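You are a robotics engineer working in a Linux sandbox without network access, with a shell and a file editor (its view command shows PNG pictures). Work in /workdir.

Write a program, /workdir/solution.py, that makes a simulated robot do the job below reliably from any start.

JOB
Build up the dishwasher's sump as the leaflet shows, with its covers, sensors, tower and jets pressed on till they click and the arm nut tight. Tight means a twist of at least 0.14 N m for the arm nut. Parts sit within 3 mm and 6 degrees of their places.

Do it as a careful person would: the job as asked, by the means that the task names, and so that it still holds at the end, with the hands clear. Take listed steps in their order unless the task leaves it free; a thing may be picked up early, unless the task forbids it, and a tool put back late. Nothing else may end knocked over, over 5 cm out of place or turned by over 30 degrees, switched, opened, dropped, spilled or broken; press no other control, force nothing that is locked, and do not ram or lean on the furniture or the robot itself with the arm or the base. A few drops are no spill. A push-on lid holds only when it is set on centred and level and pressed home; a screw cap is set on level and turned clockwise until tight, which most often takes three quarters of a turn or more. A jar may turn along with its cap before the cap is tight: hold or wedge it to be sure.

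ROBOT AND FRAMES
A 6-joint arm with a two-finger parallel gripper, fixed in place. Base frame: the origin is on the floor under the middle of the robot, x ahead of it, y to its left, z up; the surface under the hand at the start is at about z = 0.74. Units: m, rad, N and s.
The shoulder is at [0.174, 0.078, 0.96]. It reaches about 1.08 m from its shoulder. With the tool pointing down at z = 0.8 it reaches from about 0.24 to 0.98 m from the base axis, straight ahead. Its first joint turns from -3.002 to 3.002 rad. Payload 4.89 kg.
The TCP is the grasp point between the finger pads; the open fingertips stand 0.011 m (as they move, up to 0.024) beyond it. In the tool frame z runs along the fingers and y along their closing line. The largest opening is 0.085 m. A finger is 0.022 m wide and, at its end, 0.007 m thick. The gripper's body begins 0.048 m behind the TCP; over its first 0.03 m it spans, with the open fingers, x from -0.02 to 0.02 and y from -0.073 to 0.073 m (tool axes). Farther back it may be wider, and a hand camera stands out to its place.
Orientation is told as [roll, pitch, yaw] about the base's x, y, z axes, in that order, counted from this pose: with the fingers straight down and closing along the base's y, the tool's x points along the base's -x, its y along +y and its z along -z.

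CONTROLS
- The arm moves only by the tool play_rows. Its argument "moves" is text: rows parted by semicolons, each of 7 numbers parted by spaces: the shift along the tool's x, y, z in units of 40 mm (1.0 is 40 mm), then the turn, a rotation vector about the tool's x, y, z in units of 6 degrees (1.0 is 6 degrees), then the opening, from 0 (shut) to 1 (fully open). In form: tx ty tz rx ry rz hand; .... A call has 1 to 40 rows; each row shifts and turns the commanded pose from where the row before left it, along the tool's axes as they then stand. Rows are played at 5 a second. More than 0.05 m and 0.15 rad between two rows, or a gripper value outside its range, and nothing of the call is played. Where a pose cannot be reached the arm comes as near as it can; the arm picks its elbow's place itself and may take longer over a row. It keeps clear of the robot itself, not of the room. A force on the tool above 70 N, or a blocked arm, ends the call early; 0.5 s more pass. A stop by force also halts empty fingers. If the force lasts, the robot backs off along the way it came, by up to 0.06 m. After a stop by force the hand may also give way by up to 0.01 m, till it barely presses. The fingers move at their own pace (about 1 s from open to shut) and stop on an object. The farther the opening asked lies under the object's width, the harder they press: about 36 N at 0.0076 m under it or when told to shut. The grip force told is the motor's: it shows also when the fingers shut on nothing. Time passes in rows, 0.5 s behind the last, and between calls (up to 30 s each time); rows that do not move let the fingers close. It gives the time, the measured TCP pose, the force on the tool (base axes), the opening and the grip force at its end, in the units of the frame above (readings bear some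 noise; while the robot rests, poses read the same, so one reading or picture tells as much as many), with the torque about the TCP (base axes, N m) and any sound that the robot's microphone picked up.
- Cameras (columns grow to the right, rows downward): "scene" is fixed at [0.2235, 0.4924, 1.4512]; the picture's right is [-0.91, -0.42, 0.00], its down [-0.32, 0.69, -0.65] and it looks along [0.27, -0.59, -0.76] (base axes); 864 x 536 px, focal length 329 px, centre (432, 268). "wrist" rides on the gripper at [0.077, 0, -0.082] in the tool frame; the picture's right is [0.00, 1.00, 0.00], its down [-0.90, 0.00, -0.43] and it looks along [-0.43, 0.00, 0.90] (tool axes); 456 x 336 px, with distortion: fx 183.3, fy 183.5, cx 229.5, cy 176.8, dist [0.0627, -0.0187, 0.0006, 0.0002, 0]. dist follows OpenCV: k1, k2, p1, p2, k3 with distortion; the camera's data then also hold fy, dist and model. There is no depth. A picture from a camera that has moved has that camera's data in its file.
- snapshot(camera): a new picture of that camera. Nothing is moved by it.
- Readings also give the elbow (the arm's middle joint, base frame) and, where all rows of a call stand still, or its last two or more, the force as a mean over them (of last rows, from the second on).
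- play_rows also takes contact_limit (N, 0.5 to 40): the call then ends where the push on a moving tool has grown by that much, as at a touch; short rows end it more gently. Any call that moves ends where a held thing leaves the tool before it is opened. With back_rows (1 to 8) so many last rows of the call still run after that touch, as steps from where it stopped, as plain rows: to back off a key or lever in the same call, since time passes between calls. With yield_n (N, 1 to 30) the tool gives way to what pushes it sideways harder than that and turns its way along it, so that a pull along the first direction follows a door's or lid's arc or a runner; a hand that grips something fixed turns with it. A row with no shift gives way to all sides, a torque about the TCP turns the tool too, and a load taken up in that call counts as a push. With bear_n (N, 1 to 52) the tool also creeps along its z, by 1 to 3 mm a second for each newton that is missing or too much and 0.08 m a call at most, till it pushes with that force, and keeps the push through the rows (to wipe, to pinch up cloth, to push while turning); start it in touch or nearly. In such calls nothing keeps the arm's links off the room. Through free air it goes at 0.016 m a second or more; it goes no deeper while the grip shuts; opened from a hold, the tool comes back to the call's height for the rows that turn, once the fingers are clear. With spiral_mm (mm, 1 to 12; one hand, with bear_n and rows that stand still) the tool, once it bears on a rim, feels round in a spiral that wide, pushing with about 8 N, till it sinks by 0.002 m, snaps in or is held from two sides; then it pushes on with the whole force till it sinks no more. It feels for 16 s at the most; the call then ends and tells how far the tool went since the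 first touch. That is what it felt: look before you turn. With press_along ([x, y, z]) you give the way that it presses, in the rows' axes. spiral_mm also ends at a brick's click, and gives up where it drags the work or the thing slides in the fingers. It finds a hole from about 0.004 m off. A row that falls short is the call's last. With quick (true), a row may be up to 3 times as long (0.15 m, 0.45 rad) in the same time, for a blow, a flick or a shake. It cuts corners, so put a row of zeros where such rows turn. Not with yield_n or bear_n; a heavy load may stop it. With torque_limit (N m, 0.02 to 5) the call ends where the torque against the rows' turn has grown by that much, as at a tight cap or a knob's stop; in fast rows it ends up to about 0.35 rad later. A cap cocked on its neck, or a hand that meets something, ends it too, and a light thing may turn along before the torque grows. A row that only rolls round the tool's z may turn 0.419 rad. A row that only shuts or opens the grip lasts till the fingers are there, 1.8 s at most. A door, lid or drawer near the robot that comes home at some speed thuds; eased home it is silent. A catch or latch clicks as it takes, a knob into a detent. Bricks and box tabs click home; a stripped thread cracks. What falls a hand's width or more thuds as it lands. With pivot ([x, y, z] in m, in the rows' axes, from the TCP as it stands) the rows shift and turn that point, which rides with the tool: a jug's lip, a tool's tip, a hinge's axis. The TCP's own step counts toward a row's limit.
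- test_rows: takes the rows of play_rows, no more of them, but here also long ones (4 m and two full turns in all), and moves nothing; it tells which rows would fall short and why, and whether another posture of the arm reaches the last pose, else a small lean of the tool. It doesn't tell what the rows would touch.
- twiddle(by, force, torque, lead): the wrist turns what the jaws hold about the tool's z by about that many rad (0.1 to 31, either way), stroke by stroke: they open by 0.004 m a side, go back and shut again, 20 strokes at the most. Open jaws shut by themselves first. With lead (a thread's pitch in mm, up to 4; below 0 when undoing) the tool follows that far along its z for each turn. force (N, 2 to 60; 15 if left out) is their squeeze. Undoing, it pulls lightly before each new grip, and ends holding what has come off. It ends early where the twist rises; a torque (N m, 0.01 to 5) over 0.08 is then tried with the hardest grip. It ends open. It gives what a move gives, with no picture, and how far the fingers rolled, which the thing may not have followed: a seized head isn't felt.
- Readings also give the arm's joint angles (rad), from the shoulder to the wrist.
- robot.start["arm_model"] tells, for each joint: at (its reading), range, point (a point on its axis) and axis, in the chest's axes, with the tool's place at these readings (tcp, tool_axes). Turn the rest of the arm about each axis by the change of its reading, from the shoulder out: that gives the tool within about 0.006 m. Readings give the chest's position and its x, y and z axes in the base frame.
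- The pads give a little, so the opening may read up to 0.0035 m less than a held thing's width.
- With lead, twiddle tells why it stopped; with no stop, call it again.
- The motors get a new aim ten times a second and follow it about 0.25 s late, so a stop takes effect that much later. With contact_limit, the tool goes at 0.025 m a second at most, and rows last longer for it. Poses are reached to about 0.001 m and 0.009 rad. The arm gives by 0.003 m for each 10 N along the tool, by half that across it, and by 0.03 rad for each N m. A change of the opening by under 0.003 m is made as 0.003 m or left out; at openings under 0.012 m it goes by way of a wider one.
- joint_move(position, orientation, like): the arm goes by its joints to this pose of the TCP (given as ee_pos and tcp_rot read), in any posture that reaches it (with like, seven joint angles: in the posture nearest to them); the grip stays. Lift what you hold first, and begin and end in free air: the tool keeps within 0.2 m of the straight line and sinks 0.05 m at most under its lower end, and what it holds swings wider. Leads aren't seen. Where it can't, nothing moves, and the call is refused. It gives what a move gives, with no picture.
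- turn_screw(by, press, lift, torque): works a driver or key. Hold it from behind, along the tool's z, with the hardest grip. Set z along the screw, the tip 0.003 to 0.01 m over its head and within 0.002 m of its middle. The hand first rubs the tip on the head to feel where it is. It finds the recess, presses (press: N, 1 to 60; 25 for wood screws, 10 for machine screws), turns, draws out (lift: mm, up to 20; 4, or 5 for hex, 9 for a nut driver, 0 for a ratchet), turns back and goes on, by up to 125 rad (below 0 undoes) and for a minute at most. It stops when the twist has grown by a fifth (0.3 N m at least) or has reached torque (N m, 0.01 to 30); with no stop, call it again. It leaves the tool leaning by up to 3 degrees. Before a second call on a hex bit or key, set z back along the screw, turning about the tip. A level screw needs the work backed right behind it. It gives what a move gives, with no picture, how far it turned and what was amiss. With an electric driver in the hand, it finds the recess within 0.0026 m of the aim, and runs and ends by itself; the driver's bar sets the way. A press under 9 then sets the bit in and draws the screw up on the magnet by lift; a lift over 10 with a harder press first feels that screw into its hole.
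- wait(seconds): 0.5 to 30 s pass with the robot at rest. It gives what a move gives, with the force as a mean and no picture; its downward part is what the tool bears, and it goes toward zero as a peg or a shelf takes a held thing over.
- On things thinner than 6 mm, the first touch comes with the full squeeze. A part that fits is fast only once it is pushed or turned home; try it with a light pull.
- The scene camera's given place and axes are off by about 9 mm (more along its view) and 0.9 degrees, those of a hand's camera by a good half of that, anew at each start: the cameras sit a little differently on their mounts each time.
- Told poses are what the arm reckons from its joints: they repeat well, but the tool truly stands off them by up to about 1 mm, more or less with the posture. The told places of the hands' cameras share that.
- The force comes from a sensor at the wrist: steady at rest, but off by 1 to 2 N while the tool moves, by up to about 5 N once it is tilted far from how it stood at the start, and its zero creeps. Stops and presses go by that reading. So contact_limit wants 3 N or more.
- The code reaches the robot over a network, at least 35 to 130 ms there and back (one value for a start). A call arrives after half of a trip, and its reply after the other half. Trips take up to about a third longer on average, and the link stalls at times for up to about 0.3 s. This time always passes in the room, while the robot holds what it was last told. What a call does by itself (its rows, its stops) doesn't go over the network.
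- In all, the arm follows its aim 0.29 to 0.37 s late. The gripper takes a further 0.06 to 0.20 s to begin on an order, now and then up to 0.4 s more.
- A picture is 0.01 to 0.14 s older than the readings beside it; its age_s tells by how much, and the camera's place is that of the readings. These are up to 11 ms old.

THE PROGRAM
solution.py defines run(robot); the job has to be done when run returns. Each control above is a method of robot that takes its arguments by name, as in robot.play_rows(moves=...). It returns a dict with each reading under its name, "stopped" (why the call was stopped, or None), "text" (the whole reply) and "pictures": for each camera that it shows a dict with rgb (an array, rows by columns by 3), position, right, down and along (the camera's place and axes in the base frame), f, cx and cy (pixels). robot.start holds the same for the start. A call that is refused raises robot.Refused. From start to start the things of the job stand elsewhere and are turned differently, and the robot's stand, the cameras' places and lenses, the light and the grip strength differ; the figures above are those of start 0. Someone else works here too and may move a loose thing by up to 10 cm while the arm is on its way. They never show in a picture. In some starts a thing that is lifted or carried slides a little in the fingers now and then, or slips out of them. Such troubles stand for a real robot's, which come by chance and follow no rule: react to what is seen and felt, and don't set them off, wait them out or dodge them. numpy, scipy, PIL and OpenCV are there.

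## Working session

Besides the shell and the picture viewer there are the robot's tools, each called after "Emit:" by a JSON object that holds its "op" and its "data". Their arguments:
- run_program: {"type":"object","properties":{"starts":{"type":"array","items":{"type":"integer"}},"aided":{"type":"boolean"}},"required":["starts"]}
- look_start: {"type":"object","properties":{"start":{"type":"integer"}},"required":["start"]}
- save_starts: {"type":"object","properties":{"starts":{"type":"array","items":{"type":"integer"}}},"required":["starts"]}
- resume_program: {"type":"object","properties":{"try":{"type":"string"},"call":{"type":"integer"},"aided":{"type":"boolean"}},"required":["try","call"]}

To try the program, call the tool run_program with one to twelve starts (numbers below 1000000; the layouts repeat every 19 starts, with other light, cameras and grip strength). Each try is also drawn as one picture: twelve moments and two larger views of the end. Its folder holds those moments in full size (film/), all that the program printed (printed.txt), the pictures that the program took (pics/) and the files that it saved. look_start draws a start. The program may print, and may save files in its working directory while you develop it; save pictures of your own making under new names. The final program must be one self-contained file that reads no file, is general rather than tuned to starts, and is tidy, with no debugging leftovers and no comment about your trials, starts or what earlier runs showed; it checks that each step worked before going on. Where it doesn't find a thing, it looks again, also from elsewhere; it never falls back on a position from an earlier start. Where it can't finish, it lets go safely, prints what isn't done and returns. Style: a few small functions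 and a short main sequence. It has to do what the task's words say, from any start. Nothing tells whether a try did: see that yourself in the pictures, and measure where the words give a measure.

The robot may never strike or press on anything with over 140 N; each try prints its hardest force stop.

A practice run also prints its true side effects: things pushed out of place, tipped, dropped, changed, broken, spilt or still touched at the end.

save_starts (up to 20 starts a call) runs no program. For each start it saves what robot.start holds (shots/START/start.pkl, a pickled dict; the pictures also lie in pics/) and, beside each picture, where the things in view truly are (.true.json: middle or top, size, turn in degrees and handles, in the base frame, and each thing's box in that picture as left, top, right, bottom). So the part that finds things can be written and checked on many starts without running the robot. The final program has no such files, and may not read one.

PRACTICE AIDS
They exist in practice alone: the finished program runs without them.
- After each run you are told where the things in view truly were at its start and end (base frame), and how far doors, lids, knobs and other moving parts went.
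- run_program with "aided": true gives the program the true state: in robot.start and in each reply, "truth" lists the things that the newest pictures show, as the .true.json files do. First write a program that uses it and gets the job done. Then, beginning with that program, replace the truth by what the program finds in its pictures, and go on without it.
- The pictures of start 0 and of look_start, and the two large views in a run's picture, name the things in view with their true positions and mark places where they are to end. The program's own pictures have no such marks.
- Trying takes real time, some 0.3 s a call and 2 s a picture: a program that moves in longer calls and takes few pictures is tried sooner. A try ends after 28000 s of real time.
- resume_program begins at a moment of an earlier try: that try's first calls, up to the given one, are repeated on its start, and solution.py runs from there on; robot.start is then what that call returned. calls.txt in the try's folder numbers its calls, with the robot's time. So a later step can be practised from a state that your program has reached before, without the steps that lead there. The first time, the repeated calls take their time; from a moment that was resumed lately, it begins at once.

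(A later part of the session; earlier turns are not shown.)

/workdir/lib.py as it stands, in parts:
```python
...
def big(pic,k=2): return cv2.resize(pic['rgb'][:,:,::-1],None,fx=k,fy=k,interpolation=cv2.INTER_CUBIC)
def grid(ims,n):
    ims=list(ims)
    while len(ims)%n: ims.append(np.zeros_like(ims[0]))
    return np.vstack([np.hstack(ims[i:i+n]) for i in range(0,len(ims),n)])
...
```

Emit:
{"op": "run_program", "data": {"starts": [2,3,4,5,8,10,11,12,13,14,16,18], "aided": true}}

```text
start 2: the program ran to its end; ended at 49 s after 41 calls; force stops 0; side effects: none; picture: runs/011_start2/film.png
truly, at the start (base frame, m): dishwasher sump middle [0.656, 0.188, 0.767], turned -95.0 degrees; check valve middle [0.613, -0.173, 0.757], turned -75.0 degrees; drain rotor middle [0.73, -0.028, 0.758], turned -90.0 degrees; flood float middle [0.655, -0.035, 0.754], turned -90.0 degrees; diverter gear middle [0.818, -0.217, 0.748], turned -90.0 degrees; diverter disc middle [0.818, -0.145, 0.751], turned -90.0 degrees; fine filter middle [0.681, 0.488, 0.768], turned -89.0 degrees; flat screen middle [0.802, 0.445, 0.758], turned -89.0 degrees; coarse filter middle [0.708, 0.391, 0.766], turned -112.0 degrees; arm bearing middle [0.604, 0.368, 0.747], turned -105.0 degrees; short spray arm middle [0.705, 0.572, 0.755], turned 1.0 degrees; valve cap middle [0.683, -0.204, 0.754], turned -106.0 degrees; drain cover middle [0.73, -0.095, 0.754], turned -90.0 degrees; float stop middle [0.732, -0.312, 0.747], turned 168.0 degrees; soil sensor middle [0.722, -0.146, 0.757], turned 89.0 degrees; heat probe middle [0.618, -0.296, 0.747], turned -110.0 degrees
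truly, at the end (base frame, m): dishwasher sump middle [0.656, 0.188, 0.767], turned -95.0 degrees; check valve middle [0.613, -0.173, 0.757], turned -75.0 degrees; drain rotor middle [0.73, -0.028, 0.758], turned -90.0 degrees; flood float middle [0.655, -0.035, 0.754], turned -90.0 degrees; diverter gear middle [0.818, -0.217, 0.748], turned -90.0 degrees; diverter disc middle [0.818, -0.145, 0.751], turned -90.0 degrees; fine filter middle [0.681, 0.488, 0.768], turned -89.0 degrees; flat screen middle [0.802, 0.445, 0.758], turned -89.0 degrees; coarse filter middle [0.708, 0.391, 0.766], turned -112.0 degrees; arm bearing middle [0.604, 0.368, 0.747], turned -105.0 degrees; short spray arm middle [0.705, 0.572, 0.755], turned 1.0 degrees; valve cap middle [0.683, -0.204, 0.754], turned -106.0 degrees; drain cover middle [0.73, -0.095, 0.754], turned -90.0 degrees; float stop middle [0.732, -0.312, 0.747], turned 168.0 degrees; soil sensor middle [0.722, -0.146, 0.757], turned 89.0 degrees; heat probe middle [0.618, -0.296, 0.747], turned -110.0 degrees
sim 49 wall 161 pray arm [705. 572.  70.   0.   0.] (np.float64(0.9416938327052643), np.float64(32.647620060799554), np.float64(32.64756800909156)) [ 32.7158901   61.70755454   0.          44.57611646 106.39826256
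flat screen [802. 445.  76.   0.   0.] (np.float64(0.9472558348519555), np.float64(21.992122128849207), np.float64(22.393445542073003)) [ 22.00157933  62.10862499   0.          42.91453886 104.79398073

start 3: the program ran to its end; ended at 56 s after 41 calls; force stops 0; side effects: none; picture: runs/011_start3/film.png
truly, at the start (base frame, m): dishwasher sump middle [0.697, 0.241, 0.767], turned -86.0 degrees; check valve middle [0.685, -0.259, 0.753], turned 163.0 degrees; drain rotor middle [0.78, 0.022, 0.758], turned -90.0 degrees; flood float middle [0.704, -0.03, 0.754], turned 58.0 degrees; diverter gear middle [0.868, -0.167, 0.748], turned -90.0 degrees; diverter disc middle [0.868, -0.095, 0.751], turned -90.0 degrees; fine filter middle [0.735, 0.535, 0.768], turned -90.0 degrees; flat screen middle [0.855, 0.49, 0.758], turned -90.0 degrees; coarse filter middle [0.745, 0.463, 0.766], turned 91.0 degrees; arm bearing middle [0.658, 0.547, 0.747], turned 106.0 degrees; short spray arm middle [0.76, 0.618, 0.755], turned 0.0 degrees; valve cap middle [0.813, -0.287, 0.75], turned -33.0 degrees; drain cover middle [0.78, -0.045, 0.754], turned -90.0 degrees; float stop middle [0.726, -0.102, 0.751], turned -32.0 degrees; soil sensor middle [0.749, -0.242, 0.753], turned -18.0 degrees; heat probe middle [0.69, -0.085, 0.751], turned 169.0 degrees
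truly, at the end (base frame, m): dishwasher sump middle [0.697, 0.241, 0.767], turned -86.0 degrees; check valve middle [0.685, -0.259, 0.753], turned 163.0 degrees; drain rotor middle [0.78, 0.022, 0.758], turned -90.0 degrees; flood float middle [0.704, -0.03, 0.754], turned 58.0 degrees; diverter gear middle [0.868, -0.167, 0.748], turned -90.0 degrees; diverter disc middle [0.868, -0.095, 0.751], turned -90.0 degrees; fine filter middle [0.764, 0.542, 0.768], turned -94.0 degrees; flat screen middle [0.855, 0.49, 0.758], turned -90.0 degrees; coarse filter middle [0.745, 0.463, 0.766], turned 91.0 degrees; arm bearing middle [0.658, 0.547, 0.747], turned 106.0 degrees; short spray arm middle [0.76, 0.618, 0.755], turned 0.0 degrees; valve cap middle [0.813, -0.287, 0.75], turned -33.0 degrees; drain cover middle [0.78, -0.045, 0.754], turned -90.0 degrees; float stop middle [0.726, -0.102, 0.751], turned -32.0 degrees; soil sensor middle [0.749, -0.242, 0.753], turned -18.0 degrees; heat probe middle [0.69, -0.085, 0.751], turned 169.0 degrees
sim 56 wall 151 0. 618.  70. 170.  20.] (np.float64(0.9697400955208579), np.float64(36.91316299917983), np.float64(-135.09282563738722)) [  36.89848201   69.09871009    0.           35.58067908  118.77415093
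flat screen [855. 490.  76. 170.  20.] (np.float64(0.9584376478109142), np.float64(26.350359124459008), np.float64(-145.51759210548065)) [  26.2987628    66.97876625    0.           39.47679208  122.89944706

start 4: the program ran to its end; ended at 53 s after 39 calls; force stops 0; side effects: none; picture: runs/011_start4/film.png
truly, at the start (base frame, m): dishwasher sump middle [0.628, 0.384, 0.767], turned -93.0 degrees; check valve middle [0.629, 0.069, 0.757], turned -119.0 degrees; drain rotor middle [0.73, 0.172, 0.758], turned -90.0 degrees; flood float middle [0.603, 0.165, 0.754], turned 102.0 degrees; diverter gear middle [0.818, -0.017, 0.748], turned -90.0 degrees; diverter disc middle [0.818, 0.055, 0.751], turned -90.0 degrees; fine filter middle [0.685, 0.685, 0.768], turned -90.0 degrees; flat screen middle [0.805, 0.64, 0.758], turned -90.0 degrees; coarse filter middle [0.685, 0.598, 0.766], turned -90.0 degrees; arm bearing middle [0.628, 0.566, 0.747], turned 9.0 degrees; short spray arm middle [0.71, 0.768, 0.755], turned 0.0 degrees; valve cap middle [0.701, -0.103, 0.75], turned -30.0 degrees; drain cover middle [0.73, 0.105, 0.754], turned -90.0 degrees; float stop middle [0.62, -0.008, 0.751], turned -177.0 degrees; soil sensor middle [0.698, -0.002, 0.757], turned -53.0 degrees; heat probe middle [0.621, -0.081, 0.747], turned -46.0 degrees
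truly, at the end (base frame, m): dishwasher sump middle [0.628, 0.384, 0.767], turned -93.0 degrees; check valve middle [0.629, 0.069, 0.757], turned -119.0 degrees; drain rotor middle [0.73, 0.172, 0.758], turned -90.0 degrees; diverter gear middle [0.818, -0.017, 0.748], turned -90.0 degrees; diverter disc middle [0.818, 0.055, 0.751], turned -90.0 degrees; fine filter middle [0.685, 0.685, 0.768], turned -90.0 degrees; flat screen middle [0.805, 0.64, 0.758], turned -90.0 degrees; coarse filter middle [0.685, 0.598, 0.766], turned -90.0 degrees; short spray arm middle [0.71, 0.768, 0.755], turned 0.0 degrees; valve cap middle [0.701, -0.103, 0.75], turned -30.0 degrees; drain cover middle [0.73, 0.105, 0.754], turned -90.0 degrees; float stop middle [0.62, -0.008, 0.751], turned -177.0 degrees; soil sensor middle [0.698, -0.002, 0.757], turned -53.0 degrees; heat probe middle [0.621, -0.081, 0.747], turned -46.0 degrees; spray tower middle [0.815, 0.152, 0.788], turned -90.0 degrees; arm nut middle [0.581, 0.603, 0.751], turned 86.0 degrees
sim 53 wall 146 [685. 685.  96. 170.  20.] (np.float64(0.9739740446665635), np.float64(43.3794465247446), np.float64(-128.47219443842516)) [  43.37290509   67.72361138    0.           33.91910147  113.90400967
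flat screen [805. 640.  76. 170.  40.] (np.float64(0.9887494530452384), np.float64(39.81661774977147), np.float64(-137.5842461176121)) [  39.82056676   77.29200656    0.           27.27279105  133.09809581

start 5: the program ran to its end; ended at 56 s after 41 calls; force stops 0; side effects: none; picture: runs/011_start5/film.png
truly, at the start (base frame, m): dishwasher sump middle [0.668, 0.274, 0.767], turned -86.0 degrees; check valve middle [0.653, -0.173, 0.753], turned 13.0 degrees; drain rotor middle [0.73, 0.072, 0.758], turned -90.0 degrees; flood float middle [0.655, 0.065, 0.754], turned -90.0 degrees; diverter gear middle [0.771, -0.201, 0.744], turned 170.0 degrees; diverter disc middle [0.818, -0.045, 0.751], turned -90.0 degrees; fine filter middle [0.685, 0.585, 0.768], turned -90.0 degrees; flat screen middle [0.805, 0.54, 0.758], turned -90.0 degrees; coarse filter middle [0.685, 0.498, 0.766], turned -90.0 degrees; arm bearing middle [0.592, 0.6, 0.747], turned -90.0 degrees; short spray arm middle [0.71, 0.668, 0.755], turned 0.0 degrees; valve cap middle [0.717, -0.202, 0.75], turned 85.0 degrees; drain cover middle [0.73, -0.03, 0.754], turned 9.0 degrees; float stop middle [0.709, -0.133, 0.751], turned -56.0 degrees; soil sensor middle [0.608, -0.162, 0.753], turned -22.0 degrees; heat probe middle [0.639, -0.23, 0.747], turned -42.0 degrees
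truly, at the end (base frame, m): dishwasher sump middle [0.668, 0.274, 0.767], turned -86.0 degrees; drain rotor middle [0.73, 0.072, 0.758], turned -90.0 degrees; diverter disc middle [0.818, -0.045, 0.751], turned -90.0 degrees; fine filter middle [0.685, 0.585, 0.768], turned -90.0 degrees; flat screen middle [0.805, 0.54, 0.758], turned -90.0 degrees; coarse filter middle [0.685, 0.498, 0.766], turned -90.0 degrees; arm bearing middle [0.592, 0.6, 0.747], turned -90.0 degrees; short spray arm middle [0.71, 0.668, 0.755], turned 0.0 degrees; spray tower middle [0.815, 0.052, 0.788], turned -90.0 degrees; arm nut middle [0.597, 0.518, 0.751], turned -111.0 degrees; blue filter tray middle [0.71, 0.58, 0.746], turned -90.0 degrees; sump leaflet middle [0.987, 0.267, 0.873], turned -92.0 degrees
sim 56 wall 174 10. 668.  70. 170.  20.] (np.float64(0.9726145020576004), np.float64(41.61409968062694), np.float64(-130.1600450201667)) [  41.59673593   69.78625945    0.           33.91910147  116.48231975
flat screen [805. 540.  76. 170.  10.] (np.float64(0.9803353948975188), np.float64(29.171486329629204), np.float64(-141.25614060124124)) [  29.22084755   69.32789321    0.           31.11160828  108.00254438

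start 8: the program ran to its end; ended at 54 s after 43 calls; force stops 0; side effects: none; picture: runs/011_start8/film.png
truly, at the start (base frame, m): dishwasher sump middle [0.682, 0.179, 0.767], turned -94.0 degrees; check valve middle [0.82, -0.295, 0.753], turned -81.0 degrees; drain rotor middle [0.772, -0.013, 0.758], turned -31.0 degrees; flood float middle [0.705, -0.035, 0.754], turned -90.0 degrees; diverter gear middle [0.868, -0.217, 0.748], turned -90.0 degrees; diverter disc middle [0.868, -0.145, 0.751], turned -90.0 degrees; fine filter middle [0.735, 0.485, 0.768], turned -90.0 degrees; flat screen middle [0.855, 0.44, 0.758], turned -90.0 degrees; coarse filter middle [0.762, 0.388, 0.766], turned 80.0 degrees; arm bearing middle [0.66, 0.472, 0.747], turned -62.0 degrees; short spray arm middle [0.76, 0.568, 0.755], turned 0.0 degrees; valve cap middle [0.695, -0.277, 0.75], turned 78.0 degrees; drain cover middle [0.78, -0.095, 0.754], turned -90.0 degrees; float stop middle [0.86, -0.327, 0.747], turned -21.0 degrees; soil sensor middle [0.74, -0.148, 0.757], turned 72.0 degrees; heat probe middle [0.706, -0.338, 0.747], turned -137.0 degrees
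truly, at the end (base frame, m): dishwasher sump middle [0.682, 0.179, 0.767], turned -94.0 degrees; check valve middle [0.82, -0.295, 0.753], turned -81.0 degrees; drain rotor middle [0.741, -0.104, 0.756], turned -178.0 degrees; flood float middle [0.705, -0.035, 0.754], turned -90.0 degrees; diverter gear middle [0.868, -0.217, 0.748], turned -90.0 degrees; diverter disc middle [0.868, -0.145, 0.751], turned -90.0 degrees; fine filter middle [0.735, 0.485, 0.768], turned -90.0 degrees; flat screen middle [0.855, 0.44, 0.758], turned -90.0 degrees; coarse filter middle [0.762, 0.388, 0.766], turned 80.0 degrees; arm bearing middle [0.66, 0.472, 0.747], turned -62.0 degrees; short spray arm middle [0.76, 0.568, 0.755], turned 0.0 degrees; valve cap middle [0.695, -0.277, 0.75], turned 78.0 degrees; drain cover middle [0.78, -0.095, 0.754], turned -90.0 degrees; float stop middle [0.86, -0.327, 0.747], turned -21.0 degrees; soil sensor middle [0.74, -0.148, 0.757], turned 72.0 degrees; heat probe middle [0.706, -0.338, 0.747], turned -137.0 degrees
sim 54 wall 197 0. 568.  70. 170.  10.] (np.float64(0.9562755280382081), np.float64(32.26045879998371), np.float64(-138.12717819660767)) [  32.31481965   65.20259709    0.           39.9924541   112.58620674
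flat screen [855. 440.  76. 170.  10.] (np.float64(0.9613707555219977), np.float64(21.871902792375586), np.float64(-148.47249059488783)) [  21.88698777   65.7182591     0.           38.38817227  112.47161518

start 10: the program ran to its end; ended at 61 s after 41 calls; force stops 0; side effects: none; picture: runs/011_start10/film.png
truly, at the start (base frame, m): dishwasher sump middle [0.67, 0.33, 0.767], turned -90.0 degrees; check valve middle [0.705, -0.18, 0.753], turned 5.0 degrees; drain rotor middle [0.73, 0.122, 0.758], turned -90.0 degrees; flood float middle [0.624, 0.091, 0.754], turned 114.0 degrees; diverter gear middle [0.818, -0.067, 0.748], turned -90.0 degrees; diverter disc middle [0.818, 0.005, 0.751], turned -90.0 degrees; fine filter middle [0.672, 0.636, 0.768], turned -123.0 degrees; flat screen middle [0.805, 0.59, 0.758], turned -90.0 degrees; coarse filter middle [0.685, 0.548, 0.766], turned -90.0 degrees; arm bearing middle [0.592, 0.65, 0.747], turned -90.0 degrees; short spray arm middle [0.71, 0.718, 0.755], turned 0.0 degrees; valve cap middle [0.628, -0.19, 0.75], turned -137.0 degrees; drain cover middle [0.713, 0.039, 0.754], turned 131.0 degrees; float stop middle [0.735, -0.089, 0.751], turned -109.0 degrees; soil sensor middle [0.78, -0.168, 0.753], turned 57.0 degrees; heat probe middle [0.63, -0.125, 0.747], turned 41.0 degrees
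truly, at the end (base frame, m): dishwasher sump middle [0.67, 0.33, 0.767], turned -90.0 degrees; drain rotor middle [0.73, 0.122, 0.758], turned -90.0 degrees; flood float middle [0.624, 0.091, 0.754], turned 114.0 degrees; diverter gear middle [0.818, -0.067, 0.748], turned -90.0 degrees; diverter disc middle [0.818, 0.005, 0.751], turned -90.0 degrees; fine filter middle [0.672, 0.636, 0.768], turned -123.0 degrees; flat screen middle [0.805, 0.59, 0.758], turned -90.0 degrees; coarse filter middle [0.685, 0.548, 0.766], turned -90.0 degrees; arm bearing middle [0.592, 0.65, 0.747], turned -90.0 degrees; short spray arm middle [0.71, 0.718, 0.755], turned 0.0 degrees; drain cover middle [0.713, 0.039, 0.754], turned 131.0 degrees; float stop middle [0.735, -0.089, 0.751], turned -109.0 degrees; spray tower middle [0.815, 0.102, 0.788], turned -90.0 degrees; arm nut middle [0.586, 0.567, 0.751], turned -152.0 degrees; end jet middle [0.583, 0.171, 0.746], turned -155.0 degrees; end jet middle [0.59, 0.035, 0.75], turned -90.0 degrees
sim 61 wall 186 10. 718.  70. 170.  40.] (np.float64(0.9901282165922765), np.float64(47.73000161415954), np.float64(-129.08612931320278)) [  47.72738433   77.40659812    0.           27.10090371  128.68632079
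flat screen [805. 590.  76. 170.  20.] (np.float64(0.9887267157750544), np.float64(33.74967632672516), np.float64(-138.19047949268938)) [  33.80450991   72.82293576    0.           26.87172059  114.30508013

start 11: the program ran to its end; ended at 57 s after 39 calls; force stops 0; side effects: none; picture: runs/011_start11/film.png
truly, at the start (base frame, m): dishwasher sump middle [0.675, 0.335, 0.767], turned -98.0 degrees; check valve middle [0.71, 0.057, 0.757], turned -105.0 degrees; drain rotor middle [0.779, 0.137, 0.758], turned -109.0 degrees; flood float middle [0.72, 0.123, 0.754], turned 33.0 degrees; diverter gear middle [0.868, -0.067, 0.748], turned -90.0 degrees; diverter disc middle [0.868, 0.005, 0.751], turned -90.0 degrees; fine filter middle [0.735, 0.635, 0.768], turned -90.0 degrees; flat screen middle [0.855, 0.59, 0.758], turned -90.0 degrees; coarse filter middle [0.735, 0.548, 0.766], turned -90.0 degrees; arm bearing middle [0.667, 0.629, 0.747], turned -36.0 degrees; short spray arm middle [0.76, 0.718, 0.755], turned 0.0 degrees; valve cap middle [0.661, -0.009, 0.754], turned 39.0 degrees; drain cover middle [0.78, 0.055, 0.754], turned -90.0 degrees; float stop middle [0.886, -0.157, 0.747], turned 138.0 degrees; soil sensor middle [0.724, -0.172, 0.753], turned 13.0 degrees; heat probe middle [0.73, -0.009, 0.751], turned 60.0 degrees
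truly, at the end (base frame, m): dishwasher sump middle [0.675, 0.335, 0.767], turned -98.0 degrees; diverter gear middle [0.868, -0.067, 0.748], turned -90.0 degrees; diverter disc middle [0.868, 0.005, 0.751], turned -90.0 degrees; fine filter middle [0.735, 0.635, 0.768], turned -90.0 degrees; flat screen middle [0.855, 0.59, 0.758], turned -90.0 degrees; coarse filter middle [0.735, 0.548, 0.766], turned -90.0 degrees; arm bearing middle [0.667, 0.629, 0.747], turned -36.0 degrees; short spray arm middle [0.76, 0.718, 0.755], turned 0.0 degrees; float stop middle [0.886, -0.157, 0.747], turned 138.0 degrees; soil sensor middle [0.724, -0.172, 0.753], turned 13.0 degrees; spray tower middle [0.865, 0.102, 0.788], turned -90.0 degrees; arm nut middle [0.657, 0.528, 0.751], turned -127.0 degrees; end jet middle [0.625, 0.146, 0.75], turned 158.0 degrees; blue filter tray middle [0.76, 0.63, 0.746], turned -90.0 degrees; sump leaflet middle [1.031, 0.365, 0.873], turned -92.0 degrees
sim 56 wall 195 735. 635.  96. 170.  20.] (np.float64(0.9662828224639403), np.float64(38.79963413011897), np.float64(-132.8139393467582)) [  38.78924273   66.69228735    0.           36.32552421  116.42502397
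flat screen [855. 590.  76. 170.  40.] (np.float64(0.9882862986369059), np.float64(35.247179069468615), np.float64(-142.4625408185532)) [  35.17960862   77.52118968    0.           27.61656573  135.90558901

start 12: the program ran to its end; ended at 58 s after 41 calls; force stops 0; side effects: none; picture: runs/011_start12/film.png
truly, at the start (base frame, m): dishwasher sump middle [0.66, 0.327, 0.767], turned -87.0 degrees; check valve middle [0.608, -0.181, 0.753], turned -131.0 degrees; drain rotor middle [0.715, 0.13, 0.758], turned 97.0 degrees; flood float middle [0.655, 0.115, 0.754], turned -90.0 degrees; diverter gear middle [0.818, -0.067, 0.748], turned -90.0 degrees; diverter disc middle [0.818, 0.005, 0.751], turned -90.0 degrees; fine filter middle [0.685, 0.635, 0.768], turned -90.0 degrees; flat screen middle [0.805, 0.59, 0.758], turned -90.0 degrees; coarse filter middle [0.685, 0.548, 0.766], turned -90.0 degrees; arm bearing middle [0.605, 0.545, 0.747], turned -68.0 degrees; short spray arm middle [0.71, 0.718, 0.755], turned 0.0 degrees; valve cap middle [0.685, -0.192, 0.75], turned -96.0 degrees; drain cover middle [0.721, 0.057, 0.754], turned 145.0 degrees; float stop middle [0.711, -0.012, 0.751], turned 107.0 degrees; soil sensor middle [0.799, -0.159, 0.753], turned -77.0 degrees; heat probe middle [0.743, -0.138, 0.747], turned -93.0 degrees
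truly, at the end (base frame, m): dishwasher sump middle [0.66, 0.327, 0.767], turned -87.0 degrees; check valve middle [0.608, -0.181, 0.753], turned -131.0 degrees; drain rotor middle [0.715, 0.13, 0.758], turned 97.0 degrees; flood float middle [0.655, 0.115, 0.754], turned -90.0 degrees; diverter gear middle [0.818, -0.067, 0.748], turned -90.0 degrees; diverter disc middle [0.818, 0.005, 0.751], turned -90.0 degrees; fine filter middle [0.685, 0.635, 0.768], turned -90.0 degrees; flat screen middle [0.805, 0.59, 0.758], turned -90.0 degrees; coarse filter middle [0.685, 0.548, 0.766], turned -90.0 degrees; arm bearing middle [0.605, 0.545, 0.747], turned -68.0 degrees; short spray arm middle [0.71, 0.718, 0.755], turned 0.0 degrees; valve cap middle [0.685, -0.192, 0.75], turned -96.0 degrees; drain cover middle [0.721, 0.057, 0.754], turned 145.0 degrees; float stop middle [0.711, -0.012, 0.751], turned 107.0 degrees; soil sensor middle [0.799, -0.159, 0.753], turned -77.0 degrees; heat probe middle [0.743, -0.138, 0.747], turned -93.0 degrees
sim 58 wall 203 10. 718.  70. 170.  40.] (np.float64(0.9880179642119697), np.float64(47.72370104937239), np.float64(-129.58051952185582)) [  47.72738433   77.40659812    0.           27.38738261  129.08739124
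flat screen [805. 590.  76. 170.  20.] (np.float64(0.9875349032160857), np.float64(33.77764046055046), np.float64(-138.04461802764462)) [  33.80450991   72.30727375    0.           28.18952352  115.39369994

start 13: the program ran to its end; ended at 56 s after 41 calls; force stops 0; side effects: none; picture: runs/011_start13/film.png
truly, at the start (base frame, m): dishwasher sump middle [0.648, 0.277, 0.767], turned -90.0 degrees; check valve middle [0.682, -0.049, 0.757], turned -171.0 degrees; drain rotor middle [0.73, 0.072, 0.758], turned -90.0 degrees; flood float middle [0.672, 0.051, 0.754], turned 92.0 degrees; diverter gear middle [0.818, -0.117, 0.748], turned -90.0 degrees; diverter disc middle [0.818, -0.045, 0.751], turned -90.0 degrees; fine filter middle [0.709, 0.584, 0.768], turned -106.0 degrees; flat screen middle [0.805, 0.54, 0.758], turned -90.0 degrees; coarse filter middle [0.685, 0.498, 0.766], turned -90.0 degrees; arm bearing middle [0.612, 0.473, 0.747], turned -43.0 degrees; short spray arm middle [0.71, 0.668, 0.755], turned 0.0 degrees; valve cap middle [0.637, -0.231, 0.75], turned 148.0 degrees; drain cover middle [0.73, 0.005, 0.754], turned -90.0 degrees; float stop middle [0.732, -0.083, 0.751], turned 159.0 degrees; soil sensor middle [0.79, -0.188, 0.753], turned -111.0 degrees; heat probe middle [0.846, -0.211, 0.747], turned 44.0 degrees
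truly, at the end (base frame, m): dishwasher sump middle [0.648, 0.277, 0.767], turned -90.0 degrees; fine filter middle [0.709, 0.584, 0.768], turned -106.0 degrees; flat screen middle [0.805, 0.54, 0.758], turned -90.0 degrees; coarse filter middle [0.685, 0.498, 0.766], turned -90.0 degrees; arm bearing middle [0.612, 0.473, 0.747], turned -43.0 degrees; short spray arm middle [0.71, 0.668, 0.755], turned 0.0 degrees; arm nut middle [0.594, 0.602, 0.751], turned -107.0 degrees; blue filter tray middle [0.71, 0.58, 0.746], turned -90.0 degrees; sump leaflet middle [0.979, 0.335, 0.873], turned -91.0 degrees
sim 56 wall 153 10. 668.  70. 170.  20.] (np.float64(0.9728033242695687), np.float64(41.56382641758965), np.float64(-130.47573967462827)) [  41.59673593   69.90085101    0.           33.51803102  116.02395351
flat screen [805. 540.  76. 170.  10.] (np.float64(0.9795633993092722), np.float64(29.233898235968958), np.float64(-141.14943918884416)) [  29.22084755   68.8122312     0.           31.91374919  108.8046853

start 14: the program ran to its end; ended at 52 s after 41 calls; force stops 0; side effects: none; picture: runs/011_start14/film.png
truly, at the start (base frame, m): dishwasher sump middle [0.64, 0.229, 0.767], turned -99.0 degrees; check valve middle [0.62, -0.057, 0.757], turned 85.0 degrees; drain rotor middle [0.73, 0.022, 0.758], turned -90.0 degrees; flood float middle [0.661, 0.035, 0.754], turned 42.0 degrees; diverter gear middle [0.818, -0.167, 0.748], turned -90.0 degrees; diverter disc middle [0.818, -0.095, 0.751], turned -90.0 degrees; fine filter middle [0.703, 0.536, 0.768], turned 128.0 degrees; flat screen middle [0.805, 0.49, 0.758], turned -90.0 degrees; coarse filter middle [0.685, 0.448, 0.766], turned -90.0 degrees; arm bearing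 middle [0.576, 0.542, 0.747], turned -29.0 degrees; short spray arm middle [0.71, 0.618, 0.755], turned 0.0 degrees; valve cap middle [0.711, -0.13, 0.754], turned 135.0 degrees; drain cover middle [0.698, -0.065, 0.754], turned 115.0 degrees; float stop middle [0.714, -0.269, 0.747], turned 106.0 degrees; soil sensor middle [0.804, -0.245, 0.753], turned -103.0 degrees; heat probe middle [0.606, -0.128, 0.751], turned -45.0 degrees
truly, at the end (base frame, m): dishwasher sump middle [0.64, 0.229, 0.767], turned -99.0 degrees; flood float middle [0.661, 0.035, 0.754], turned 42.0 degrees; diverter gear middle [0.818, -0.167, 0.748], turned -90.0 degrees; fine filter middle [0.703, 0.536, 0.768], turned 128.0 degrees; flat screen middle [0.805, 0.49, 0.758], turned -90.0 degrees; coarse filter middle [0.685, 0.448, 0.766], turned -90.0 degrees; arm bearing middle [0.576, 0.542, 0.747], turned -29.0 degrees; short spray arm middle [0.71, 0.618, 0.755], turned 0.0 degrees; float stop middle [0.714, -0.269, 0.747], turned 106.0 degrees; soil sensor middle [0.804, -0.245, 0.753], turned -103.0 degrees; arm nut middle [0.617, 0.491, 0.751], turned -176.0 degrees; end jet middle [0.609, -0.009, 0.75], turned -91.0 degrees; blue filter tray middle [0.71, 0.53, 0.746], turned -90.0 degrees; sump leaflet middle [0.986, 0.216, 0.873], turned -89.0 degrees
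sim 52 wall 142  35.00772128]
flat screen [805. 490.  76.   0.   0.] (np.float64(0.9824102421333758), np.float64(24.713549811979586), np.float64(24.713549811979586)) [24.69448097 68.41116074  0.         30.08028424 98.49144498 90.12626117
 24.69448097]

start 16: the program ran to its end; ended at 58 s after 41 calls; force stops 0; side effects: none; picture: runs/011_start16/film.png
truly, at the start (base frame, m): dishwasher sump middle [0.717, 0.336, 0.767], turned -90.0 degrees; check valve middle [0.656, -0.018, 0.757], turned 68.0 degrees; drain rotor middle [0.768, 0.131, 0.758], turned -17.0 degrees; flood float middle [0.713, 0.136, 0.754], turned 81.0 degrees; diverter gear middle [0.868, -0.067, 0.748], turned -90.0 degrees; diverter disc middle [0.868, 0.005, 0.751], turned -90.0 degrees; fine filter middle [0.712, 0.629, 0.768], turned 84.0 degrees; flat screen middle [0.855, 0.59, 0.758], turned -90.0 degrees; coarse filter middle [0.735, 0.548, 0.766], turned -90.0 degrees; arm bearing middle [0.665, 0.533, 0.747], turned 64.0 degrees; short spray arm middle [0.76, 0.718, 0.755], turned 0.0 degrees; valve cap middle [0.68, -0.122, 0.75], turned 27.0 degrees; drain cover middle [0.764, 0.01, 0.754], turned 164.0 degrees; float stop middle [0.758, -0.047, 0.751], turned 1.0 degrees; soil sensor middle [0.754, -0.123, 0.753], turned -160.0 degrees; heat probe middle [0.713, -0.201, 0.747], turned -96.0 degrees
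truly, at the end (base frame, m): dishwasher sump middle [0.717, 0.336, 0.767], turned -90.0 degrees; check valve middle [0.656, -0.018, 0.757], turned 68.0 degrees; drain rotor middle [0.768, 0.131, 0.758], turned -17.0 degrees; flood float middle [0.713, 0.136, 0.754], turned 81.0 degrees; diverter gear middle [0.868, -0.067, 0.748], turned -90.0 degrees; diverter disc middle [0.868, 0.005, 0.751], turned -90.0 degrees; fine filter middle [0.712, 0.629, 0.768], turned 84.0 degrees; flat screen middle [0.855, 0.59, 0.758], turned -90.0 degrees; coarse filter middle [0.735, 0.548, 0.766], turned -90.0 degrees; short spray arm middle [0.76, 0.718, 0.755], turned 0.0 degrees; valve cap middle [0.68, -0.122, 0.75], turned 27.0 degrees; drain cover middle [0.764, 0.01, 0.754], turned 164.0 degrees; float stop middle [0.758, -0.047, 0.751], turned 1.0 degrees; soil sensor middle [0.754, -0.123, 0.753], turned -160.0 degrees; heat probe middle [0.713, -0.201, 0.747], turned -96.0 degrees; spray tower middle [0.865, 0.102, 0.788], turned -90.0 degrees
sim 58 wall 174 12. 629.  96. 170.  10.] (np.float64(0.9706930194995643), np.float64(37.38321660741304), np.float64(-133.0525698439973)) [  37.41414402   65.48907598    0.           35.17960862  107.48688237
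flat screen [855. 590.  76. 170.  40.] (np.float64(0.9884628932135774), np.float64(35.185397878148336), np.float64(-142.54268506277535)) [  35.17960862   77.52118968    0.           27.38738261  135.67640589

start 18: the program ran to its end; ended at 54 s after 39 calls; force stops 0; side effects: none; picture: runs/011_start18/film.png
truly, at the start (base frame, m): dishwasher sump middle [0.699, 0.335, 0.767], turned -83.0 degrees; check valve middle [0.695, -0.136, 0.753], turned 87.0 degrees; drain rotor middle [0.762, 0.109, 0.758], turned 155.0 degrees; flood float middle [0.705, 0.115, 0.754], turned -90.0 degrees; diverter gear middle [0.868, -0.067, 0.748], turned -90.0 degrees; diverter disc middle [0.868, 0.005, 0.751], turned -90.0 degrees; fine filter middle [0.701, 0.647, 0.768], turned -90.0 degrees; flat screen middle [0.855, 0.59, 0.758], turned -90.0 degrees; coarse filter middle [0.748, 0.549, 0.766], turned -6.0 degrees; arm bearing middle [0.642, 0.65, 0.747], turned -90.0 degrees; short spray arm middle [0.76, 0.718, 0.755], turned 0.0 degrees; valve cap middle [0.748, -0.053, 0.754], turned -120.0 degrees; drain cover middle [0.78, 0.055, 0.754], turned -90.0 degrees; float stop middle [0.811, -0.186, 0.747], turned 25.0 degrees; soil sensor middle [0.786, -0.005, 0.757], turned 100.0 degrees; heat probe middle [0.753, -0.169, 0.747], turned -67.0 degrees
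truly, at the end (base frame, m): dishwasher sump middle [0.699, 0.335, 0.767], turned -83.0 degrees; flood float middle [0.705, 0.115, 0.754], turned -90.0 degrees; fine filter middle [0.701, 0.647, 0.768], turned -90.0 degrees; flat screen middle [0.855, 0.59, 0.758], turned -90.0 degrees; coarse filter middle [0.748, 0.549, 0.766], turned -6.0 degrees; arm bearing middle [0.642, 0.65, 0.747], turned -90.0 degrees; short spray arm middle [0.76, 0.718, 0.755], turned 0.0 degrees; arm nut middle [0.642, 0.529, 0.751], turned 128.0 degrees; blue filter tray middle [0.76, 0.63, 0.746], turned -90.0 degrees; sump leaflet middle [1.035, 0.321, 0.873], turned -91.0 degrees
sim 54 wall 186 701. 647.  96. 170.  10.] (np.float64(0.9775360985769981), np.float64(38.834651580991434), np.float64(-131.17232095572245)) [  38.90383429   67.09335781    0.           32.02834075  105.48153008
flat screen [855. 590.  76. 170.  40.] (np.float64(0.9887765795411425), np.float64(35.2382024907941), np.float64(-142.4684091070888)) [  35.17960862   77.57848546    0.           27.38738261  135.61911011
```

```bash
cd /workdir; cat > tmp/a.py <<'E'
import sys; sys.path.insert(0,'.')
from lib import *
import glob
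for s,n in ((3,'fine filter'),(8,'drain rotor')):
    rec=pickle.load(open(f'runs/011_start{s}/rec.pkl','rb'))
    for i,(name,kw,r) in enumerate(rec):
        if 'ee_pos' in r: p=r['ee_pos']; t=r['clock']
        if name=='snapshot': print(i,t,p,[(x['centre'],x['tilt'],x['yaw'],x['foot_top_z']) for x in r['truth'] if x['name']==n])
rec=pickle.load(open(f'runs/011_start8/rec.pkl','rb'))
P=[r['pictures']['wrist'] for n,k,r in rec if n=='snapshot']
cv2.imwrite('tmp/a.jpg',grid([big(p,1) for p in P[:20]],4))
print(rec[2][2].keys(), {k:v for k,v in P[0].items() if k!='rgb'})
E
python tmp/a.py | cut -c1-400; head -20 runs/011_start8/log.txt | cut -c1-200
```

```text
2 1.6 [0.6003, 0.2201, 1.1] [([0.735, 0.535, 0.768], 0, -90.0, [0.744, 0.793])]
4 5.3 [0.7589, 0.5593, 0.9135] [([0.735, 0.535, 0.768], 0, -90.0, [0.744, 0.793])]
6 6.8 [0.7952, 0.4962, 0.9151] [([0.735, 0.535, 0.768], 0, -90.0, [0.744, 0.793])]
8 10.1 [0.696, 0.2616, 0.8742] [([0.735, 0.535, 0.768], 0, -90.0, [0.744, 0.793])]
10 12.9 [0.7175, 0.2412, 0.8755] [([0.735, 0.535, 0.768], 0, -90.0, [0.744, 0.793])]
12 15.7 [0.6965, 0.2214, 0.8752] [([0.735, 0.535, 0.768], 0, -90.0, [0.744, 0.793])]
14 18.9 [0.7808, -0.2005, 0.9114] [([0.735, 0.535, 0.768], 0, -90.0, [0.744, 0.793])]
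16 20.5 [0.7903, -0.0491, 0.9104] [([0.735, 0.535, 0.768], 0, -90.0, [0.744, 0.793])]
18 22.6 [0.7254, -0.1021, 0.8018] [([0.735, 0.535, 0.768], 0, -90.0, [0.744, 0.793])]
20 25.2 [0.8138, -0.287, 0.8006] [([0.735, 0.535, 0.768], 0, -90.0, [0.744, 0.793])]
22 27.6 [0.8681, -0.1663, 0.7955] [([0.735, 0.535, 0.768], 0, -90.0, [0.744, 0.793])]
24 29.6 [0.8674, -0.0951, 0.8025] [([0.735, 0.535, 0.768], 0, -90.0, [0.744, 0.793])]
26 32.3 [0.6897, -0.086, 0.8012] [([0.735, 0.535, 0.768], 0, -90.0, [0.744, 0.793])]
28 34.7 [0.7802, 0.0227, 0.8165] [([0.735, 0.535, 0.768], 0, -90.0, [0.744, 0.793])]
30 37.7 [0.7494, -0.2421, 0.8041] [([0.735, 0.535, 0.768], 0, -90.0, [0.744, 0.793])]
32 42.7 [0.7425, 0.4631, 0.8306] [([0.735, 0.535, 0.768], 0, -90.0, [0.744, 0.793])]
34 45.0 [0.6578, 0.5476, 0.7947] [([0.735, 0.535, 0.768], 0, -90.0, [0.744, 0.793])]
36 46.8 [0.7352, 0.5346, 0.8364] [([0.764, 0.542, 0.768], 0, -94.0, [0.744, 0.793])]
38 52.4 [0.7594, 0.6181, 0.8094] [([0.764, 0.542, 0.768], 0, -94.0, [0.744, 0.793])]
40 54.9 [0.8555, 0.4894, 0.816] [([0.764, 0.542, 0.768], 0, -94.0, [0.744, 0.793])]
2 1.0 [0.6, 0.2195, 1.1] [([0.772, -0.013, 0.758], 0, -31.0, [0.744, 0.771])]
4 4.0 [0.7704, 0.5207, 0.9146] [([0.772, -0.013, 0.758], 0, -31.0, [0.744, 0.771])]
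6 5.3 [0.8099, 0.4499, 0.916] [([0.772, -0.013, 0.758], 0, -31.0, [0.744, 0.771])]
8 7.8 [0.6819, 0.1992, 0.8753] [([0.772, -0.013, 0.758], 0, -31.0, [0.744, 0.771])]
10 10.6 [0.7021, 0.1781, 0.8753] [([0.772, -0.013, 0.758], 0, -31.0, [0.744, 0.771])]
12 13.3 [0.6819, 0.1596, 0.8754] [([0.772, -0.013, 0.758], 0, -31.0, [0.744, 0.771])]
14 16.3 [0.7813, -0.2504, 0.909] [([0.772, -0.013, 0.758], 0, -31.0, [0.744, 0.771])]
16 18.0 [0.7898, -0.0993, 0.9093] [([0.772, -0.013, 0.758], 0, -31.0, [0.744, 0.771])]
18 20.6 [0.8606, -0.327, 0.7945] [([0.772, -0.013, 0.758], 0, -31.0, [0.744, 0.771])]
20 23.1 [0.6954, -0.2766, 0.8003] [([0.772, -0.013, 0.758], 0, -31.0, [0.744, 0.771])]
22 25.7 [0.8685, -0.2164, 0.7952] [([0.772, -0.013, 0.758], 0, -31.0, [0.744, 0.771])]
24 27.6 [0.8672, -0.1455, 0.8022] [([0.772, -0.013, 0.758], 0, -31.0, [0.744, 0.771])]
26 30.3 [0.706, -0.3379, 0.7933] [([0.772, -0.013, 0.758], 0, -31.0, [0.744, 0.771])]
28 33.4 [0.7715, -0.0125, 0.8153] [([0.741, -0.071, 0.759], 47, -51.0, [0.737, 0.781])]
30 35.7 [0.7406, -0.1486, 0.8141] [([0.741, -0.104, 0.756], 73, -178.0, [0.734, 0.778])]
32 37.9 [0.8652, -0.0476, 0.876] [([0.741, -0.104, 0.756], 73, -178.0, [0.734, 0.778])]
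34 41.4 [0.7613, 0.3874, 0.8306] [([0.741, -0.104, 0.756], 73, -178.0, [0.734, 0.778])]
36 43.7 [0.6597, 0.472, 0.7936] [([0.741, -0.104, 0.756], 73, -178.0, [0.734, 0.778])]
38 45.4 [0.7359, 0.4851, 0.8372] [([0.741, -0.104, 0.756], 73, -178.0, [0.734, 0.778])]
40 50.9 [0.7596, 0.5669, 0.8095] [([0.741, -0.104, 0.756], 73, -178.0, [0.734, 0.778])]
42 53.2 [0.8555, 0.44, 0.8158] [([0.741, -0.104, 0.756], 73, -178.0, [0.734, 0.778])]
dict_keys(['stopped', 'text', 'taken', 'truth', 'pictures']) {'position': array([0.5089, 0.2193, 1.1634]), 'right': array([9.e-04, 1.e+00, 2.e-04]), 'down': array([ 0.7946, -0.0008,  0.6072]), 'along': array([ 6.071e-01, -4.000e-04, -7.946e-01]), 'f': 183.3, 'cx': 229.5, 'cy': 176.8, 'fy': 183.5, 'dist': array([ 0.0627, -0.0187,  0.0006,  0.0002,  0.    ]), 'model': 'radial', 'age_s': 0.029}
   #1 t1 w3 play n2  p(600.0 219.5 360.0) y0 l-12 F[0.1, -0.4, 0.1] T0.020 g85.1/0 
   #2 snapshot
   #3 t4 w12 play n10  p(770.4 520.7 174.6) y35 l0 F[-0.4, -0.3, 0.2] T0.000 g85.1/0 
   #4 snapshot
   #5 t5 w16 play n3  p(809.9 449.9 176.0) y15 l-0 F[-0.6, -0.1, -0.3] T0.010 g85.1/0 
   #6 snapshot
   #7 t8 w25 play n8  p(681.9 199.2 135.3) y80 l0 F[0.1, 0.3, -0.1] T0.000 g85.1/0 
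   #8 snapshot
   #9 t11 w35 play n10  p(702.1 178.1 135.3) y-0 l0 F[-0.2, -0.3, 0.1] T0.000 g85.1/0 
   #10 snapshot
   #11 t13 w45 play n10  p(681.9 159.6 135.4) y-80 l-0 F[-0.2, 0.0, -0.1] T0.000 g85.1/0 
   #12 snapshot
   #13 t16 w56 play n11  p(781.3 -250.4 169.0) y-25 l0 F[-0.9, 0.1, 0.5] T0.000 g85.1/0 
   #14 snapshot
   #15 t18 w62 play n4  p(789.8 -99.3 169.3) y-0 l-0 F[0.0, -0.3, 0.4] T0.000 g85.1/0 
   #16 snapshot
posture (np.float64(0.8124096796277096), np.float64(-18.242709307115955), np.float64(-18.01326330653718)) [-18.22005789  37.70062292   0.          74.08344291 111.89865739
  90.12626117 -18.10546633]
   #17 t21 w72 play n9  p(860.6 -327.0 54.5) y0 l0 F[-0.6, 0.1, 0.6] T0.000 g45.2/0 
   #18 snapshot
```

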